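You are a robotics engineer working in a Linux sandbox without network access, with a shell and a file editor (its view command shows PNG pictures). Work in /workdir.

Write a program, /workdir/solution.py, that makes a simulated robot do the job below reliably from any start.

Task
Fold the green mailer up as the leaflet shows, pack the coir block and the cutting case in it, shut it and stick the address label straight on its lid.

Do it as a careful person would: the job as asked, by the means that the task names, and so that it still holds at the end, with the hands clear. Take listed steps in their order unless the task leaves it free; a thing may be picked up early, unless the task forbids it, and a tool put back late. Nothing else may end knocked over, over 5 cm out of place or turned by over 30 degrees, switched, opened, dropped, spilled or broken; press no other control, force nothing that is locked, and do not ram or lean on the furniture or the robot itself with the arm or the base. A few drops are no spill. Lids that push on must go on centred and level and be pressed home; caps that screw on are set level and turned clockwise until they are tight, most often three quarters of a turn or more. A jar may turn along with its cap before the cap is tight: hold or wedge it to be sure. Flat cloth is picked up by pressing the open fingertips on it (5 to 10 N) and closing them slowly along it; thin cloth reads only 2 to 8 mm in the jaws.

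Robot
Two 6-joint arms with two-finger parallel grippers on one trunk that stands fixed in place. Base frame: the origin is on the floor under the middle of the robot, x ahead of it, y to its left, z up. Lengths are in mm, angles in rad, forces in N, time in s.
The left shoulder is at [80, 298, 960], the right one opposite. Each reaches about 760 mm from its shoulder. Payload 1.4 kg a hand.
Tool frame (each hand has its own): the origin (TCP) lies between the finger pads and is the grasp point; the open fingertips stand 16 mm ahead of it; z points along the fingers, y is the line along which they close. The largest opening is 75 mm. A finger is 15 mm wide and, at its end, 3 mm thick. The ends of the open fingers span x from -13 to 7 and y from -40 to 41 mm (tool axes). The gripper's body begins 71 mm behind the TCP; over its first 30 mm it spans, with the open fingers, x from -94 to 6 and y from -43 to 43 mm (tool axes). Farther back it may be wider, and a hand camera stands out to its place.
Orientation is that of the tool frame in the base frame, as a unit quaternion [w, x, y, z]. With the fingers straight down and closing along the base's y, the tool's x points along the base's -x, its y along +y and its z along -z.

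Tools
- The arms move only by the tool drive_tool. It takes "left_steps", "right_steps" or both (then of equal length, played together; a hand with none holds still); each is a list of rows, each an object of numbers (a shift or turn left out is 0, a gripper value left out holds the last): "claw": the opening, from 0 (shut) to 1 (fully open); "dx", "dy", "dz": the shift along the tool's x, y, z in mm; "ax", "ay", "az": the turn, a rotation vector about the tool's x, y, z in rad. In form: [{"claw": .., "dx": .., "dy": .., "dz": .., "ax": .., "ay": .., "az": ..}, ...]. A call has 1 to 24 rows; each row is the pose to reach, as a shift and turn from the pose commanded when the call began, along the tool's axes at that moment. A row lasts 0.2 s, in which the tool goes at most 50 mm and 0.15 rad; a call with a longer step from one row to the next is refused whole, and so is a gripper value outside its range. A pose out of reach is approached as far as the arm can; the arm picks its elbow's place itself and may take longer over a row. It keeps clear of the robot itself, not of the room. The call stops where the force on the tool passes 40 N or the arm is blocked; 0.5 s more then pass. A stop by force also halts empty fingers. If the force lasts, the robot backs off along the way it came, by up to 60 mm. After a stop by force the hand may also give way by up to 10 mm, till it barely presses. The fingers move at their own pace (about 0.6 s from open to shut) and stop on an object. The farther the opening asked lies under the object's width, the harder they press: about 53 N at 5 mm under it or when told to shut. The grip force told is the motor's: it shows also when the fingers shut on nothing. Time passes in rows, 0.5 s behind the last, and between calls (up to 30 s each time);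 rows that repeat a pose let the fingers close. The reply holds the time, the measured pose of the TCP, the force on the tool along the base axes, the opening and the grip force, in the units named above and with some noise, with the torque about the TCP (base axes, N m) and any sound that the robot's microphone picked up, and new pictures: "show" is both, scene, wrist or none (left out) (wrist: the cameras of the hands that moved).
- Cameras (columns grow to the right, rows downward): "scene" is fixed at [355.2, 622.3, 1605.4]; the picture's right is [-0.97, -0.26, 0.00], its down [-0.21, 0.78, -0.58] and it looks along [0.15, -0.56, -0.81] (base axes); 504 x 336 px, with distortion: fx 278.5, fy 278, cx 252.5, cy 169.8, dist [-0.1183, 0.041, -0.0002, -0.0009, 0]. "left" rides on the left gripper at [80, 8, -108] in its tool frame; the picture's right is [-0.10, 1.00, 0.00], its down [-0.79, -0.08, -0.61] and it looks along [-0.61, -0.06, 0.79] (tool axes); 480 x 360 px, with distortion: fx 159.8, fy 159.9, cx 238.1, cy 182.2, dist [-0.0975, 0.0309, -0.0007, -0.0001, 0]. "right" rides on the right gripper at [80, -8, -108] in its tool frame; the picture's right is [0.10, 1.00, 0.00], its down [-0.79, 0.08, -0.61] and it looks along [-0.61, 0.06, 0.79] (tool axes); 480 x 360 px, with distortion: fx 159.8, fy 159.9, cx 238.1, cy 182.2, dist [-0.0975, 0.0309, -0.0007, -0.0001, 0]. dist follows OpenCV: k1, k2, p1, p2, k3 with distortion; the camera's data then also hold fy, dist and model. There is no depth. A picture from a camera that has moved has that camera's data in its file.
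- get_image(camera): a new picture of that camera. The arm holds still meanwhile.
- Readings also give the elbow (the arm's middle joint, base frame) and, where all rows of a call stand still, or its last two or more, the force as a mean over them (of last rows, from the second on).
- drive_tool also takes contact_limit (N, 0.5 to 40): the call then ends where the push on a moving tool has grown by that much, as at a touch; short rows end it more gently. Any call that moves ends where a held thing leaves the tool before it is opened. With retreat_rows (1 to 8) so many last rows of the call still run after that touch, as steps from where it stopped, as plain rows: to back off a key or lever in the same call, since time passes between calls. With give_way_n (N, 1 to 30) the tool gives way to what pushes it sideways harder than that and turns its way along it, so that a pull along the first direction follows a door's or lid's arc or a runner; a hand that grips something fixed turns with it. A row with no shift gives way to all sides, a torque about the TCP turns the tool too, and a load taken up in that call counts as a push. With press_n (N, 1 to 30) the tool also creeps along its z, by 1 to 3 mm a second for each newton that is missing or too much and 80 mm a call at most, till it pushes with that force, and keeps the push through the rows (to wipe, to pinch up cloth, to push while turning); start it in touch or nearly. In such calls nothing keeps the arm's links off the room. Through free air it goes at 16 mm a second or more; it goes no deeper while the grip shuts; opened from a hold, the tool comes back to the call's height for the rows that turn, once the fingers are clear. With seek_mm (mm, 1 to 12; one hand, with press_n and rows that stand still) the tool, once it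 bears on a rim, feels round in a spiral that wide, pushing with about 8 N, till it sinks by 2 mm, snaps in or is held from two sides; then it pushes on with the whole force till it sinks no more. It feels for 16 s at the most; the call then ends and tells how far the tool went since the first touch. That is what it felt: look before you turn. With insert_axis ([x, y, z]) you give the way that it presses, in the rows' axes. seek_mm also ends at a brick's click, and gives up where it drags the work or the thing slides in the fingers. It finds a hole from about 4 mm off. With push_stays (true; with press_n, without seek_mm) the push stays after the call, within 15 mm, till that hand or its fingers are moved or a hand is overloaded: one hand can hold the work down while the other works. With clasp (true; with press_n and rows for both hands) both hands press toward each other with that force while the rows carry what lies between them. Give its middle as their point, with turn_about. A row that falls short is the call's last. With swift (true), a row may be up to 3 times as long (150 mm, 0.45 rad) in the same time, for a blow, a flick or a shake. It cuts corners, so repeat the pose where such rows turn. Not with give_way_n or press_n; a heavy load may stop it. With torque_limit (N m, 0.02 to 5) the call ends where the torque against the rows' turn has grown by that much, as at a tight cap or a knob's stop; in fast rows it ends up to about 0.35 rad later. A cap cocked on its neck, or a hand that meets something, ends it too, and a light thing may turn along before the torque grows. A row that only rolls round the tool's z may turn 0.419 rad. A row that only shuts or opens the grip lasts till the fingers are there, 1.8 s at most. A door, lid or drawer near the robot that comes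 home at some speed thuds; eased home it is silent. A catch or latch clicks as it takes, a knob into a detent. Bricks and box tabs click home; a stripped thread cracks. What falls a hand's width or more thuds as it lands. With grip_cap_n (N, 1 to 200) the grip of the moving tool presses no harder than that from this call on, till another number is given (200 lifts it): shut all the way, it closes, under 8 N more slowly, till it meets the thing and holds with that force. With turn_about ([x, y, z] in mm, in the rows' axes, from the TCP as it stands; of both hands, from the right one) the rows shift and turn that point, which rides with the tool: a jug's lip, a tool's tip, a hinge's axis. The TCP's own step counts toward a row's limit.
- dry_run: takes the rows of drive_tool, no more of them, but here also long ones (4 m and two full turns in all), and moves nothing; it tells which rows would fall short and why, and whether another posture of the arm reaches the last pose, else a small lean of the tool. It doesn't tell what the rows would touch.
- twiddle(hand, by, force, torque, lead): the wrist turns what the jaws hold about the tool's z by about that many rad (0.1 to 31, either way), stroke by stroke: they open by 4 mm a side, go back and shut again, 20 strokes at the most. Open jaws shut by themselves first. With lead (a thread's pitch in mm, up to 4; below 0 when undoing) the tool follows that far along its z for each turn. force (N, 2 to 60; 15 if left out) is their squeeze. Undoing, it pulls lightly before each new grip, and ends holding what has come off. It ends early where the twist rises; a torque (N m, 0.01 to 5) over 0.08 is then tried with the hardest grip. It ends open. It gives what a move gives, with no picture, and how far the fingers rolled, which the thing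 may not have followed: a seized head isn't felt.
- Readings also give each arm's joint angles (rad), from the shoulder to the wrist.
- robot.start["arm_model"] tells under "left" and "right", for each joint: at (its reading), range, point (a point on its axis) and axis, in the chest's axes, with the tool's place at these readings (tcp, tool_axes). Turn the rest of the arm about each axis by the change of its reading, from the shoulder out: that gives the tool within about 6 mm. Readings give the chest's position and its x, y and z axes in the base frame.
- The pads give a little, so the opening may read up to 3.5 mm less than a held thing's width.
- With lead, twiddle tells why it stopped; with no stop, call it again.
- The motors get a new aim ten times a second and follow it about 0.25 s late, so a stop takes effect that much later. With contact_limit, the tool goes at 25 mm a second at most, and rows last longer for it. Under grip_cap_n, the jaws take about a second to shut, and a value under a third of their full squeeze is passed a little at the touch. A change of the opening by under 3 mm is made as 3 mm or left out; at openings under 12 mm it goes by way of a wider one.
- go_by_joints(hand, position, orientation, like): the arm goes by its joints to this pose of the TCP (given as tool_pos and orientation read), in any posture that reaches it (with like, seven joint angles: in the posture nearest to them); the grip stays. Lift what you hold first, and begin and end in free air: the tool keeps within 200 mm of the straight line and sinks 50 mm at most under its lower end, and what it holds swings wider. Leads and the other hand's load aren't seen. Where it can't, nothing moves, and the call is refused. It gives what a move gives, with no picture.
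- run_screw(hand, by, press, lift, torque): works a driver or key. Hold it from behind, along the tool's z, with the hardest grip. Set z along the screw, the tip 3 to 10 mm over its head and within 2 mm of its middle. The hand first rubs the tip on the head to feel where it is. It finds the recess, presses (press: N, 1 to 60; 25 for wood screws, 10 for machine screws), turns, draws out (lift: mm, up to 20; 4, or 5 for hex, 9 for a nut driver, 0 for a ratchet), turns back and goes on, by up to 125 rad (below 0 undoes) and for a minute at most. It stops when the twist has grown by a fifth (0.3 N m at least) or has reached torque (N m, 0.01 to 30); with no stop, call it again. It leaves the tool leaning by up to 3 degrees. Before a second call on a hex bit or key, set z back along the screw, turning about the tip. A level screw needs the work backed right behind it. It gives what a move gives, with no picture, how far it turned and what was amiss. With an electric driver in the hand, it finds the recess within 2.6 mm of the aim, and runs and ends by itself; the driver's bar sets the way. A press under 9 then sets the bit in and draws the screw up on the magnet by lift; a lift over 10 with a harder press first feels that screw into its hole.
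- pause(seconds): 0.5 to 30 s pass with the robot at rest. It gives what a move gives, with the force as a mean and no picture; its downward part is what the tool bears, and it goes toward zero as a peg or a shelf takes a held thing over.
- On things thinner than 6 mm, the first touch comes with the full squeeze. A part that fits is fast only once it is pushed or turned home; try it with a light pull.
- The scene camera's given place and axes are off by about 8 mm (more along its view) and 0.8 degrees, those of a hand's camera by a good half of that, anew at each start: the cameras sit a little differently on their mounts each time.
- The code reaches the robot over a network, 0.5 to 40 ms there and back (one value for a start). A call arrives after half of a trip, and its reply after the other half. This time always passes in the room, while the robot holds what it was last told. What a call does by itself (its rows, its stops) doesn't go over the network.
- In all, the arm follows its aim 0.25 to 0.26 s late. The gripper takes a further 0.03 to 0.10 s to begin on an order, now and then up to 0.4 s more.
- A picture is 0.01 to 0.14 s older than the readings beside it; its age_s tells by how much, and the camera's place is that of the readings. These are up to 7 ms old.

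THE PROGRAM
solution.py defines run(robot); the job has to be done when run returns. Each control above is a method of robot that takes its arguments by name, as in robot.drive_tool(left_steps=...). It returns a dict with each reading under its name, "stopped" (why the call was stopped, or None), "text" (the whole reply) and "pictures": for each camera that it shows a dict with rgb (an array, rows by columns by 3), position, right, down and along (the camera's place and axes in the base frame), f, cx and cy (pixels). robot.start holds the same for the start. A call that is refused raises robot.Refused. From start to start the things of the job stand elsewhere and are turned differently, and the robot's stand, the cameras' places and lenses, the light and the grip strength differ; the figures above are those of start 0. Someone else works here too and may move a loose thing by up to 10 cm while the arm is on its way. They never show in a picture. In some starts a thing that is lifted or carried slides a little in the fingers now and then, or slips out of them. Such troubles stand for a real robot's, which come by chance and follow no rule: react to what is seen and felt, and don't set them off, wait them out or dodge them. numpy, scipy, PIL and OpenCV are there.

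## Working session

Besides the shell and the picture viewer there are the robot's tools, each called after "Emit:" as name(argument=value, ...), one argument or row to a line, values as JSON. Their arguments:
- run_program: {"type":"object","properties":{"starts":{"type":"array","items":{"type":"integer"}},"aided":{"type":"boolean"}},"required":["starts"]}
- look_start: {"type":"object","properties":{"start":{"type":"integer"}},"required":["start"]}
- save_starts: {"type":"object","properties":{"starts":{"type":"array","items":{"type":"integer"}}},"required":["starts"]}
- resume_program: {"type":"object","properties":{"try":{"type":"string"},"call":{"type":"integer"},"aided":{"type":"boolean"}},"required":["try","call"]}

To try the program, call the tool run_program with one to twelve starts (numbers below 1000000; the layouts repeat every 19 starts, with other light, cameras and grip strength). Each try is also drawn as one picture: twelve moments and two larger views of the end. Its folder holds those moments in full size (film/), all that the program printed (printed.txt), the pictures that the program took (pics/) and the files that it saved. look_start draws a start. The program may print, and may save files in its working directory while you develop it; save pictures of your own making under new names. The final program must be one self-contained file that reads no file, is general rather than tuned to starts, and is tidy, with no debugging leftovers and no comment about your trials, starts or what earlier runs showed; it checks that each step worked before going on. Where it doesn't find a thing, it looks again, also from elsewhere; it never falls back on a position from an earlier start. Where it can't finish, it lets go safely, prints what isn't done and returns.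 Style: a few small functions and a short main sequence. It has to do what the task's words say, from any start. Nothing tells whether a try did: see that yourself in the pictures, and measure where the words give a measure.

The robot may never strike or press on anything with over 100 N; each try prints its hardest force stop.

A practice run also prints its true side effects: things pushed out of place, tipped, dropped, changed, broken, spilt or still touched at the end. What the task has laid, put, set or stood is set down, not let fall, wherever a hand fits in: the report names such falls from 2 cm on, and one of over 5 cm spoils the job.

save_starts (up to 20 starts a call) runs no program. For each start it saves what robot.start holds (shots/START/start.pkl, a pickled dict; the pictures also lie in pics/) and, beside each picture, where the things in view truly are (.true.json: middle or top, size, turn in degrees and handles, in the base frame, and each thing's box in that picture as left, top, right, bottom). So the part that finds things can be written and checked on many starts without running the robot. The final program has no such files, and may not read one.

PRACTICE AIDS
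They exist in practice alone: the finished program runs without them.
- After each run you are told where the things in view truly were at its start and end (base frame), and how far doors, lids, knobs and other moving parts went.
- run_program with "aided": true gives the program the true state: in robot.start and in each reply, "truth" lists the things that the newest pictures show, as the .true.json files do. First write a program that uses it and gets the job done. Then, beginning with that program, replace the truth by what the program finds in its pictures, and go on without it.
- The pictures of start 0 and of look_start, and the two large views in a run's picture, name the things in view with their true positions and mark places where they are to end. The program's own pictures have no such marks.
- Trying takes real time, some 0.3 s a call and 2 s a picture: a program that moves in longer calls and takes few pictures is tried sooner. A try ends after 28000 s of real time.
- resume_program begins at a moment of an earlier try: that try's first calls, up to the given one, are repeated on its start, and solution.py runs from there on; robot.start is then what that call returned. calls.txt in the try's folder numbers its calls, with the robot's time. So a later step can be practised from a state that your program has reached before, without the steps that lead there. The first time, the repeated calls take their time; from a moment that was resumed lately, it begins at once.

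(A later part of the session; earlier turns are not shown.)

```bash
cd /workdir && ls && wc -l src/*.py
```

```text
__pycache__
b
box.py
build
devlib.py
dry.py
ed.py
fold.py
kin2.py
lib.py
ll
log.txt
mot2.py
old
opt.py
pics
runs
sheet.py
shots
sim.py
simhooks.py
solution.py
src
start0
steps.py
tmp
vis.py
  123 src/1_geometry.py
  167 src/2_arms.py
  306 src/3_vision.py
  234 src/4_rig.py
   84 src/5_calibrate.py
  122 src/6_things.py
  233 src/7_walls.py
  244 src/8_sides.py
  242 src/8p_lid.py
  170 src/8q_label.py
   79 src/9_main.py
 2004 total
```

```bash
cd /workdir && ./ll 096 | cut -c1-220 | tail -120
```

```text
255 raise_side r [-5 -92 30] d [-2 -2 -2] w 8.7 
256 raise_side r [-5 -92 30] d [-4 -2 -5] w 8.7 
 options 0.91/160 0.86/162
257 LOOK raise_side l 0.91/160 [431 94 -1] -5.8 tilt [0.2 0.4] err [-0.4 2.8] -0.1 front:90/89 back:89/88 lid:-4/? Louter:7/10 Ltop:4/5 Linner:4/5 Rbear:92/?
258 raise_side l [-5 109 107] d [-1 -4 0] 
259 raise_side l [5 93 83] d [-11 -5 -7] 
260 raise_side l [26 88 55] d [-10 -4 -10] 
 options 0.87/109 0.53/88
261 LOOK roll_side l 0.87/109 [433 96 0] -5.9 tilt [0.1 0.4] err [2.3 4.2] -0.1 front:90/89 back:89/88 lid:-3/? Louter:91/90 Ltop:75/99 Linner:35/20 Rbear:92/?
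262 roll_side l [26 88 31] d [-6 -7 -3] 
TROUBLE injected after roll_side fold_left_side:1508 fold_side:1453 g:10
263 withdraw l [26 88 31] d [-3 -7 -2] 
264 withdraw r [-5 -92 30] d [-3 -2 -4] 
265 withdraw l [-23 88 82] d [1 1 2] 
266 withdraw r [-46 -92 87] d [-1 -1 -2] 
 options 0.85/121 0.89/125 0.87/123 0.88/125 0.87/97
271 LOOK review l 0.89/125 [429 97 -2] -3.6 tilt [0.5 -0.8] err [2.5 1.3] -0.1 front:88/89 back:88/88 Louter:46/47 Ltop:93/56 Linner:90/22 Rbear:92/?
 options 0.89/125 0.83/120 0.88/126 0.86/124 0.89/126
272 LOOK review l 0.89/126 [429 98 -2] -3.6 tilt [0.4 -0.9] err [2.5 1.5] -0.1 front:87/89 back:87/88 Lfear:87/89 Louter:46/47 Ltop:98/56 Linner:90/22 Rbear:92/?
 options 0.89/127 0.91/132 0.88/126 0.89/126 0.89/127
273 LOOK review l 0.91/132 [429 98 -1] -3.5 tilt [0.6 -0.8] err [2.3 2.1] -0.0 front:88/89 back:88/88 Lfear:87/89 Louter:46/47 Ltop:87/56 Linner:-10/22 Rbear:92/?
277 LOOK take_wall r 0.91/172 [427 96 2] -3.2 tilt [0.2 0.8] err [0.6 0.2] 0.2 front:89/89 back:88/88 Lfear:87/89 Louter:43/? Ltop:76/? Linner:4/? Rbear:92/?
278 take_wall r [-5 -92 30] d [0 -1 -1] 
279 pinch r [-5 -92 30] d [2 0 0] w 8.8 
280 fold_left_side r [-5 -92 30] d [0 0 -3] w 8.7 
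282 LOOK roll_side l 0.92/154 [426 99 -2] -3.0 tilt [0.4 0.4] err [0.5 3.1] -0.1 front:93/89 back:88/88 Lfear:87/89 Louter:48/47 Ltop:72/56 Linner:8/22 Rbear:92/?
284 !! stopped in row 24 (left hand): the held thing left the tool; the commanded pose is now the measured one left_tool_pos [441.7, 180.4, 801.7] left_contact_force [-0.1, -0.2, 0.9] left_joint angles [0.337, 0.363, 0.0
285 raise_curled_side l [26 88 55] d [-2 -2 -4] | Linner:71 Ltop:48 Louter:70 back:88 @[427 96] -2.9
 options 0.90/109 0.59/86
286 LOOK roll_side l 0.90/109 [426 99 1] -2.4 tilt [0.6 1.2] err [-0.5 2.5] 0.4 front:93/? back:89/88 Louter:69/70 Ltop:64/48 Linner:37/71 Rbear:92/?
287 roll_side l [26 88 31] d [3 -2 16] w 56.5 
288 lock_side l [26 90 22] d [13 -9 26] w 56.5 
289 lock_side l [26 92 30] d [14 -10 20] w 56.5 
290 lock_side l [26 90 22] d [13 -9 26] w 56.5 
291 lock_side l [26 92 34] d [14 -10 16] w 56.5 
292 lock_side l [26 90 22] d [13 -10 26] w 56.5 
293 lock_side l [26 92 28] d [14 -10 21] w 56.5 
294 lock_side l [26 90 22] d [13 -10 26] w 56.5 
295 lock_side l [26 92 37] d [14 -10 14] w 56.4 
TROUBLE the left side wall did not click fold_left_side:1508 fold_side:1454 lock_side:1420
296 withdraw l [26 92 37] d [5 -2 7] 
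297 withdraw r [-5 -92 30] d [1 -2 -5] 
298 withdraw l [-23 92 87] d [-1 0 -1] 
299 withdraw r [-46 -92 87] d [-4 0 -4] 
 options 0.77/106 0.82/134 0.82/134 0.82/134 0.77/106
306 LOOK review l 0.82/134 [446 88 -3] -2.4 tilt [0.3 -0.4] err [2.4 -0.3] -0.1 front:88/89 back:87/89 Louter:37/39 Ltop:93/34 Linner:90/60 Rbear:92/?
 options 0.83/133 0.91/137 0.95/142 0.95/144 0.82/133
307 LOOK review l 0.95/144 [446 88 -3] -2.5 tilt [0.3 -0.3] err [2.8 -0.4] -0.2 front:86/89 back:87/89 Louter:36/39 Ltop:38/34 Linner:61/60 Rbear:92/?
 options 0.97/145 0.91/152 0.97/145 0.97/145 0.94/141
308 LOOK review l 0.97/145 [446 87 -4] -2.5 tilt [0.2 -0.3] err [2.9 -0.8] -0.2 front:86/89 back:87/89 Louter:36/39 Ltop:40/34 Linner:57/60 Rbear:92/?
311 LOOK take_wall r 0.91/177 [444 88 2] -1.5 tilt [0.2 0.5] err [0.7 0.1] 0.8 front:87/89 back:87/89 Lbear:87/88 Louter:39/? Ltop:38/? Linner:57/? Rbear:92/?
312 take_wall r [-5 -92 30] d [1 -1 1] 
313 pinch r [-5 -92 30] d [2 0 1] w 8.8 
314 fold_left_side r [-5 -92 30] d [0 0 -1] w 8.8 
316 LOOK roll_side l 0.93/155 [444 91 -3] -1.6 tilt [0.3 0.2] err [0.8 3.3] -0.4 front:94/89 back:89/89 lid:-4/-2 Lbear:87/? Louter:42/40 Ltop:39/34 Linner:55/60 Rbear:92/?
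319 !! stopped in row 1 (left hand): the held thing left the tool; the commanded pose is now the measured one left_tool_pos [449.0, 174.6, 791.4] left_contact_force [0.6, 0.0, 0.1] left_joint angles [0.375, 0.433, 0.0, 2
320 raise_curled_side l [26 88 55] d [-12 -1 -12] | Linner:106 Louter:68 Ltop:12 @[443 88] -1.1
 options 0.91/116 0.59/92
321 LOOK roll_side l 0.91/116 [442 90 1] -0.9 tilt [0.5 1. ] err [-0.8 1.9] 0.2 front:93/89 back:88/? Lbear:87/87 Louter:67/68 Ltop:69/12 Linner:50/106 Rbear:92/?
322 roll_side l [26 88 31] d [-5 0 6] w 59.2 
323 lock_side l [26 90 22] d [4 -5 16] w 59.4 
324 lock_side l [26 92 30] d [4 -7 9] w 59.4 
325 lock_side l [26 90 22] d [3 -7 16] w 59.4 
326 lock_side l [26 92 34] d [5 -7 6] w 59.4 
327 lock_side l [26 90 22] d [3 -8 16] w 59.4 
328 lock_side l [26 92 28] d [5 -7 12] w 59.4 
329 lock_side l [26 90 22] d [4 -7 16] w 59.4 
330 lock_side l [26 92 37] d [5 -7 5] w 59.4 
TROUBLE the left side wall did not click fold_left_side:1508 fold_side:1454 lock_side:1420
331 withdraw l [26 92 37] d [2 -1 2] 
332 withdraw r [-5 -92 30] d [2 -2 -2] 
333 withdraw l [-23 92 87] d [-3 -1 -1] 
334 withdraw r [-46 -92 87] d [-4 0 -3] 
 options 0.81/133 0.80/133 0.80/134 0.80/133 0.77/108
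340 LOOK review l 0.81/133 [454 84 -2] -3.4 tilt [0.3 -0.4] err [2.8 0.6] -0.6 front:91/89 back:87/89 Lbear:87/87 Louter:41/42 Ltop:89/30 Linner:90/61 Rbear:92/?
 options 0.80/133 0.92/141 0.94/144 0.93/142 0.80/134
341 LOOK review l 0.94/144 [454 83 -3] -3.7 tilt [0. -0.2] err [3.4 -0.5] -0.9 front:87/89 back:87/89 Lfear:87/88 Lbear:87/87 Louter:41/42 Ltop:22/30 Linner:73/61 Rbear:92/?
 options 0.92/140 0.69/124 0.92/140 0.93/141 0.92/139
342 LOOK review l 0.93/141 [454 83 -3] -3.7 tilt [-0. -0.2] err [3.3 -0.8] -0.9 front:86/89 back:87/89 Lfear:87/88 Lbear:87/87 Louter:41/42 Ltop:27/30 Linner:66/61 Rbear:92/?
345 LOOK take_wall r 0.91/177 [452 83 2] -2.8 tilt [0.2 0.5] err [1.3 -0.1] 0.0 front:88/89 back:88/89 Lfear:87/88 Lbear:86/87 Louter:41/? Ltop:28/? Linner:64/? Rbear:92/?
346 take_wall r [-5 -92 30] d [1 -4 0] 
347 pinch r [-5 -92 30] d [2 -3 0] w 8.8 
348 fold_left_side r [-5 -92 30] d [0 -2 -2] w 8.7 
350 LOOK roll_side l 0.93/158 [451 84 -1] -2.8 tilt [0.2 0.8] err [0.2 2.6] 0.0 front:96/89 back:89/89 Lfear:87/88 Lbear:86/? Louter:43/42 Ltop:29/30 Linner:62/61 Rbear:92/?
353 raise_curled_side l [26 88 55] d [-13 -1 -13] | Linner:94 Ltop:25 Louter:68 @[451 81] -2.3
 options 0.91/116 0.60/92
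354 LOOK roll_side l 0.91/116 [451 83 1] -2.4 tilt [0.4 0.8] err [-0. 2.] -0.1 front:95/89 back:88/? Lbear:86/88 Louter:68/68 Ltop:74/25 Linner:42/94 Rbear:92/?
355 roll_side l [26 88 31] d [-1 -3 8] w 59.2 
356 lock_side l [26 90 22] d [3 -6 17] w 59.2 
357 lock_side l [26 92 30] d [4 -8 11] w 59.2 
358 lock_side l [26 90 22] d [3 -7 17] w 59.2 
359 lock_side l [26 92 34] d [4 -8 7] w 59.2 
360 lock_side l [26 90 22] d [3 -7 17] w 59.2 
361 lock_side l [26 92 28] d [4 -8 12] w 59.2 
362 lock_side l [26 90 22] d [3 -6 17] w 59.2 
363 lock_side l [26 92 37] d [4 -8 7] w 59.2 
TROUBLE the left side wall did not click fold_left_side:1508 fold_side:1454 lock_side:1420
364 withdraw l [26 92 37] d [3 -4 5] 
365 withdraw r [-5 -92 30] d [3 -4 -3] 
366 withdraw l [-23 92 87] d [0 -1 -1] 
367 withdraw r [-46 -92 87] d [-2 0 -3] 
 searched 0.03 5 -> 0.23 29
 searched 0.26 34 -> 0.36 45
 searched 0.0 0 -> 0.67 63
 options 0.00/0 0.00/0 0.00/0 0.00/0 0.00/0
373 LOOK review r 0.67/63 [298 236 -1] -34.7 tilt [-0.4 0. ] err [37.2 4.6] 38.0 front:94/89 back:90/89 Lbear:86/88 Louter:-5/14 Ltop:90/-10 Linner:90/8 Rbear:92/?
 searched 0.57 69 -> 0.57 69
 options 0.56/68 0.53/69 0.53/68 0.57/70 0.57/69
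374 LOOK review r 0.57/70 [297 235 -1] -34.8 tilt [-0.3 0.1] err [36.3 3.5] 37.9 front:92/89 back:90/89 Lbear:86/88 Louter:-7/14 Ltop:60/-10 Linner:90/8 Rbear:92/?
 searched 0.66 69 -> 0.7 75
 options 0.64/71 0.56/70 0.59/70 0.59/68 0.66/69
375 LOOK review r 0.70/75 [294 230 1] -35.1 tilt [0. 0.] err [33.1 -2.4] 37.7 front:85/89 back:90/89 lid:-3/-2 Lbear:86/88 Louter:-6/14 Ltop:60/-10 Linner:90/8 Rbear:92/?
TROUBLE the right arm cannot reach [203. 181. 823.] fold_left_side:1506 take_wall:1434 travel:673 solve:241
377 !! heard: thud
377 withdraw l [42 37 193] d [-3 -2 -6] 
378 withdraw r [392 -494 229] d [-1 -2 1] 
379 withdraw l [23 46 260] d [-2 -1 1] 
380 withdraw r [382 -501 298] d [-1 -3 -1] 
GAVE UP
end 382 817s
```

```bash
cd /workdir && cat src/1_geometry.py src/2_arms.py
```

```text
"""Fold the mailer, pack the coir block and the cutting case, shut the lid and stick the label on.

Lengths are in mm, forces in N and angles in degrees; only joint angles are in rad.
The mailer's frame has u towards the lid, v to the left and z up from the table.
"""
from contextlib import suppress
from dataclasses import dataclass, replace
from functools import partial
from itertools import product

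import cv2
import numpy as np
from numpy.linalg import norm
from scipy.optimize import least_squares
from scipy.spatial import cKDTree
from scipy.spatial.transform import Rotation

X, Y, Z = np.eye(3)
NIL = np.zeros(3)
TABLE = 735.0


class Trouble(Exception):
    """A step did not go as it should."""


# ---------------------------------------------------------------- geometry

def vec(*values):
    return np.array(values, float)


def unit(v):
    return v / norm(v, axis=-1, keepdims=True)


def sin(angle):
    return np.sin(np.radians(angle))


def cos(angle):
    return np.cos(np.radians(angle))


def wrap(angle, period=360):
    return (angle + period / 2) % period - period / 2


def bearing(v):
    return np.degrees(np.arctan2(v[1], v[0]))


def turn(axis, angle=1):
    return Rotation.from_rotvec(np.asarray(axis, float) * angle, degrees=True).as_matrix()


def turn_of(R):
    return Rotation.from_matrix(R).as_rotvec(degrees=True)


def tool(along, x_hint):
    """The hand's axes with the fingers pointing along a direction."""
    z = unit(along)
    y = unit(np.cross(z, x_hint))
    return np.stack([np.cross(y, z), y, z], -1)


def aim(lean_u=0, lean_v=0, roll=0):
    """Fingers down, the hand leaning towards u and v; at roll 0 its camera is on the -u side."""
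    return turn(vec(-lean_v, lean_u, 0)) @ turn(Z, roll) @ np.diag([-1.0, 1, -1])


@dataclass
class Pose:
    p: np.ndarray
    R: np.ndarray

    def __call__(self, points):
        return self.p + np.asarray(points, float) @ self.R.T

    def __matmul__(self, other):
        return Pose(self(other.p), self.R @ other.R)

    @property
    def inverse(self):
        return Pose(-self.p @ self.R, self.R.T)

    @property
    def yaw(self):
        return bearing(self.R[:, 0])


def flat(x, y, yaw=0, z=0):
    """A level pose at a height above the table."""
    return Pose(vec(x, y, TABLE + z), turn(Z, yaw))


def levelled(pose, z=0):
    return flat(*pose.p[:2], pose.yaw, z)


def part_way(start, goal, share):
    return Pose(start.p + (goal.p - start.p) * share, turn(Z, wrap(goal.yaw - start.yaw) * share) @ start.R)


@dataclass
class Way:
    """A waypoint of the fingertips. What is None stays as it is; push and twist fall to nil."""
    p: object = None
    R: object = None
    gap: object = None
    push: object = 0
    twist: object = 0


def behind(way, distance, **changes):
    """The waypoint drawn back along the fingers."""
    return replace(way, p=way.p - way.R[:, 2] * distance, push=0, **changes)


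ROOM = flat(0, 0)


# ---------------------------------------------------------------- arms

LINKS = (264.0, 252.3, 74.0)
WRIST = vec(-44, 0, -182.6)                                  # from the fingertips, in the hand's axes
LOWEST = np.radians([-150, -88, 3, -74, -88, -118])
HIGHEST = np.radians([150, 118, 161, 102, 88, 118])
STIFFNESS = vec(80, 80, 80, 10, 10, 10) * 1000               # N mm / rad
FRICTION = vec(4.4, 13, 9, 8, 7.5, 7.5) / 1000               # rad by which a motor trails its command
PLAY = vec(2.7, 1, 0.5, 0.3, 1.2, 1.2) / 1000                # rad by which a joint trails its motor
HAND = np.array([(0, 1, -8, 9), (-12, 1, -30, 22), (-28, 1, -58, 38),          # x, side, z, radius
                 (0, -1, -8, 9), (-12, -1, -30, 22), (-28, -1, -58, 38),
                 (-70, 0, -88, 50), (-25, 0, -88, 52), (-44, 0, -136, 34),
                 (25, 0, -136, 22), (83, 0, -132, 30)], float)
RADII = np.r_[HAND[:, 3], 44, 40, 50, 42, 42, 42]


def spin(axis, angle):
    R = np.zeros(np.shape(angle) + (3, 3))
    i, j = (axis + 1) % 3, (axis + 2) % 3
    R[..., axis, axis] = 1
    R[..., i, i] = R[..., j, j] = np.cos(angle)
    R[..., j, i] = np.sin(angle)
    R[..., i, j] = -np.sin(angle)
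    return R


def shoulder(side):
    return vec(60, 300 * side, 960)


def forward(side, q):
    """Place and axes of the fingertips, and a point on and the direction of each joint's axis."""
    R = base = spin(2, q[..., 0])
    points = [shoulder(side) + 0 * R[..., 0], shoulder(side) + 20 * R[..., 0]]
    for k, length in enumerate(LINKS, 1):
        R = R @ spin(1, q[..., k])
        points.append(points[-1] + length * R[..., 2])
    hand = R @ spin(0, q[..., 4]) @ spin(2, q[..., 5])
    axes = [base[..., 2]] + [base[..., 1]] * 3 + [R[..., 0], hand[..., 2]]
    return points[-1] - hand @ WRIST, hand, np.stack(points + points[-1:], -2), np.stack(axes, -2)


def backward(side, p, R):
    """Joint angles for a pose of the fingertips; beyond reach the elbow's angle is negative."""
    upper, fore, neck = LINKS
    wrist = p + R @ WRIST - shoulder(side)
    q0 = np.arctan2(wrist[..., 1], wrist[..., 0])
    R = spin(2, -q0) @ R
    pitch = np.arctan2(R[..., 0, 2], R[..., 2, 2]) % (2 * np.pi)
    q4 = -np.arcsin(R[..., 1, 2].clip(-1, 1))
    out = np.hypot(wrist[..., 0], wrist[..., 1]) - 20 - neck * np.sin(pitch)
    up = wrist[..., 2] - neck * np.cos(pitch)
    bend = (out ** 2 + up ** 2 - upper ** 2 - fore ** 2) / (2 * upper * fore)
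    q2 = np.arccos(bend.clip(-1, 1)) - np.maximum(bend - 1, 0)
    q1 = np.arctan2(out, up) - np.arctan2(fore * np.sin(q2), upper + fore * np.cos(q2))
    R = spin(0, -q4) @ spin(1, -pitch) @ R
    return np.stack([q0, q1, q2, pitch - q1 - q2, q4, np.arctan2(R[..., 1, 0], R[..., 0, 0])], -1)


def slack(q):
    """Degrees left to the nearest end of a joint's range; those to a straight elbow count for less."""
    return np.degrees(np.minimum((q - LOWEST) * vec(1, 1, 0.33, 1, 1, 1), HIGHEST - q)).min(-1)


def trunk_room(side, q):
    """How far the arm is from the plate that carries the shoulders."""
    p, R, points, _ = forward(side, q)
    parts = np.stack([p + R @ vec(84, 0, -132), p + R @ vec(-36, 0, -73), p + R @ vec(-20, 0, -20),
                      points[..., 4, :], points[..., 3, :]], -2)
    away = np.hypot((parts[..., 0] - 159).clip(0), (abs(parts[..., 2] - 824.5) - 23.5).clip(0))
    return (away - vec(24, 76, 52, 40, 55)).min(-1)


class Arm:
    """One arm: its calibration, what it was told last, and the mailer's pose as it sees it."""

    def __init__(self, name, start):
        self.name, self.side = name, 1 if name == 'left' else -1
        self.read(start)
        self.offset, self.shift = np.zeros(6), NIL
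        self.mount = self.given_mount = self.pose(self.q).inverse @ camera_pose(start['pictures'][name])
        self.wanted = self.sent = self.q
        self.drift = self.trim = np.zeros(6)
        self.push = self.twist = self.lever = NIL
        self.gap, self.adrift, self.frame = 75.0, False, ROOM
        self.holds, self.grasped = None, 0                   # what it holds, and how thick that was

    def read(self, reply):
        R = Rotation.from_quat(np.roll(reply[self.name + '_orientation'], -1)).as_matrix()
        self.q = backward(self.side, reply[self.name + '_tool_pos'] + 16 * R[:, 2], R)
        self.width = reply[self.name + '_width']

    def pose(self, q):
        p, R = forward(self.side, q + self.offset)[:2]
        return Pose(p + self.shift, R)

    @property
    def at(self):
        """The joint angles that the last reading stands for."""
        return self.q - PLAY * self.drift

    def joints(self, p, R):
        return backward(self.side, p - self.shift, R) - self.offset

    def reaches(self, q, margin=4):
        return (slack(q) > margin) & (trunk_room(self.side, q) > 4 * margin)

    def solve(self, p, R):
        """Joint angles for the fingertips' pose; at the end of a joint's range the hand tips a little instead."""
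        def miss(q):
            pose = self.pose(q)
            return np.r_[pose.p - p, turn_of(pose.R @ R.T) * 0.2]

        q, bounds = self.joints(p, R), (LOWEST + 0.035, HIGHEST - 0.035)
        if slack(q) < 2:
            q = least_squares(miss, q.clip(LOWEST + 0.04, HIGHEST - 0.04), bounds=bounds, max_nfev=20).x
        if norm(miss(q)) > 3 or trunk_room(self.side, q) < 0:
            raise Trouble(f'the {self.name} arm cannot reach {p.round()}')
        return q

    def here(self, frame=None):
        """The pose that the fingertips are meant to have, as a waypoint."""
        pose = (frame or self.frame).inverse @ self.pose(self.wanted)
        return Way(pose.p, pose.R)

    def spheres(self, q, gap=None):
        """Centres of the spheres (RADII) that wrap hand and forearm."""
        p, R, points, axes = forward(self.side, q + self.offset)
        hand = HAND[:, :3] * vec(1, (self.gap if gap is None else gap) / 2, 1)
        wrist, neck, elbow = points[..., 4, :], points[..., 3, :], points[..., 2, :]
        arm = [wrist, wrist - 65 * axes[..., 4, :]] + [neck + (elbow - neck) * t for t in (0, .3, .6, .9)]
        return np.concatenate([p[..., None, :] + hand @ np.swapaxes(R, -1, -2), np.stack(arm, -2)], -2) + self.shift

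    def command(self, q, push, twist, gap):
        """What to tell the soft joints so that they reach q against friction and press as asked."""
        self.drift = np.clip(self.drift + (q - self.wanted) / 0.002, -1, 1)
        self.wanted, self.push, self.twist, self.gap = q, push, twist, gap
        p, R, points, axes = forward(self.side, q)
        torque = np.cross(axes, p + R @ self.lever - points) @ push + axes @ twist
        q = q + (FRICTION + PLAY) * self.drift + self.trim + torque / STIFFNESS
        return np.clip(q, LOWEST + .01, HIGHEST - .01), gap

    def tcp(self, q):
        p, R = forward(self.side, q)[:2]
        return Pose(p - 16 * R[:, 2], R)

    def steps(self, rows):
        origin, steps = self.tcp(self.sent).inverse, []
        for self.sent, gap in rows:
            step = origin @ self.tcp(self.sent)
            values = np.r_[step.p, np.radians(turn_of(step.R)), gap / 75].tolist()
            steps.append(dict(zip(('dx', 'dy', 'dz', 'ax', 'ay', 'az', 'claw'), values)))
        return steps


def subdivided(rows):
    """The arms' rows, split so that no step is longer than the robot takes."""
    fine = {arm: [] for arm in rows}
    for row in zip(*rows.values()):
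        last = {arm: fine[arm][-1][0] if fine[arm] else arm.sent for arm in rows}
        moves = [arm.tcp(last[arm]).inverse @ arm.tcp(q) for arm, (q, _) in zip(rows, row)]
        parts = 1 + int(max(max(norm(move.p) / 46, norm(turn_of(move.R)) / 8) for move in moves))
        for arm, (q, gap) in zip(rows, row):
            fine[arm] += [(between, gap) for between in np.linspace(last[arm], q, parts + 1)[1:]]
    return fine
```

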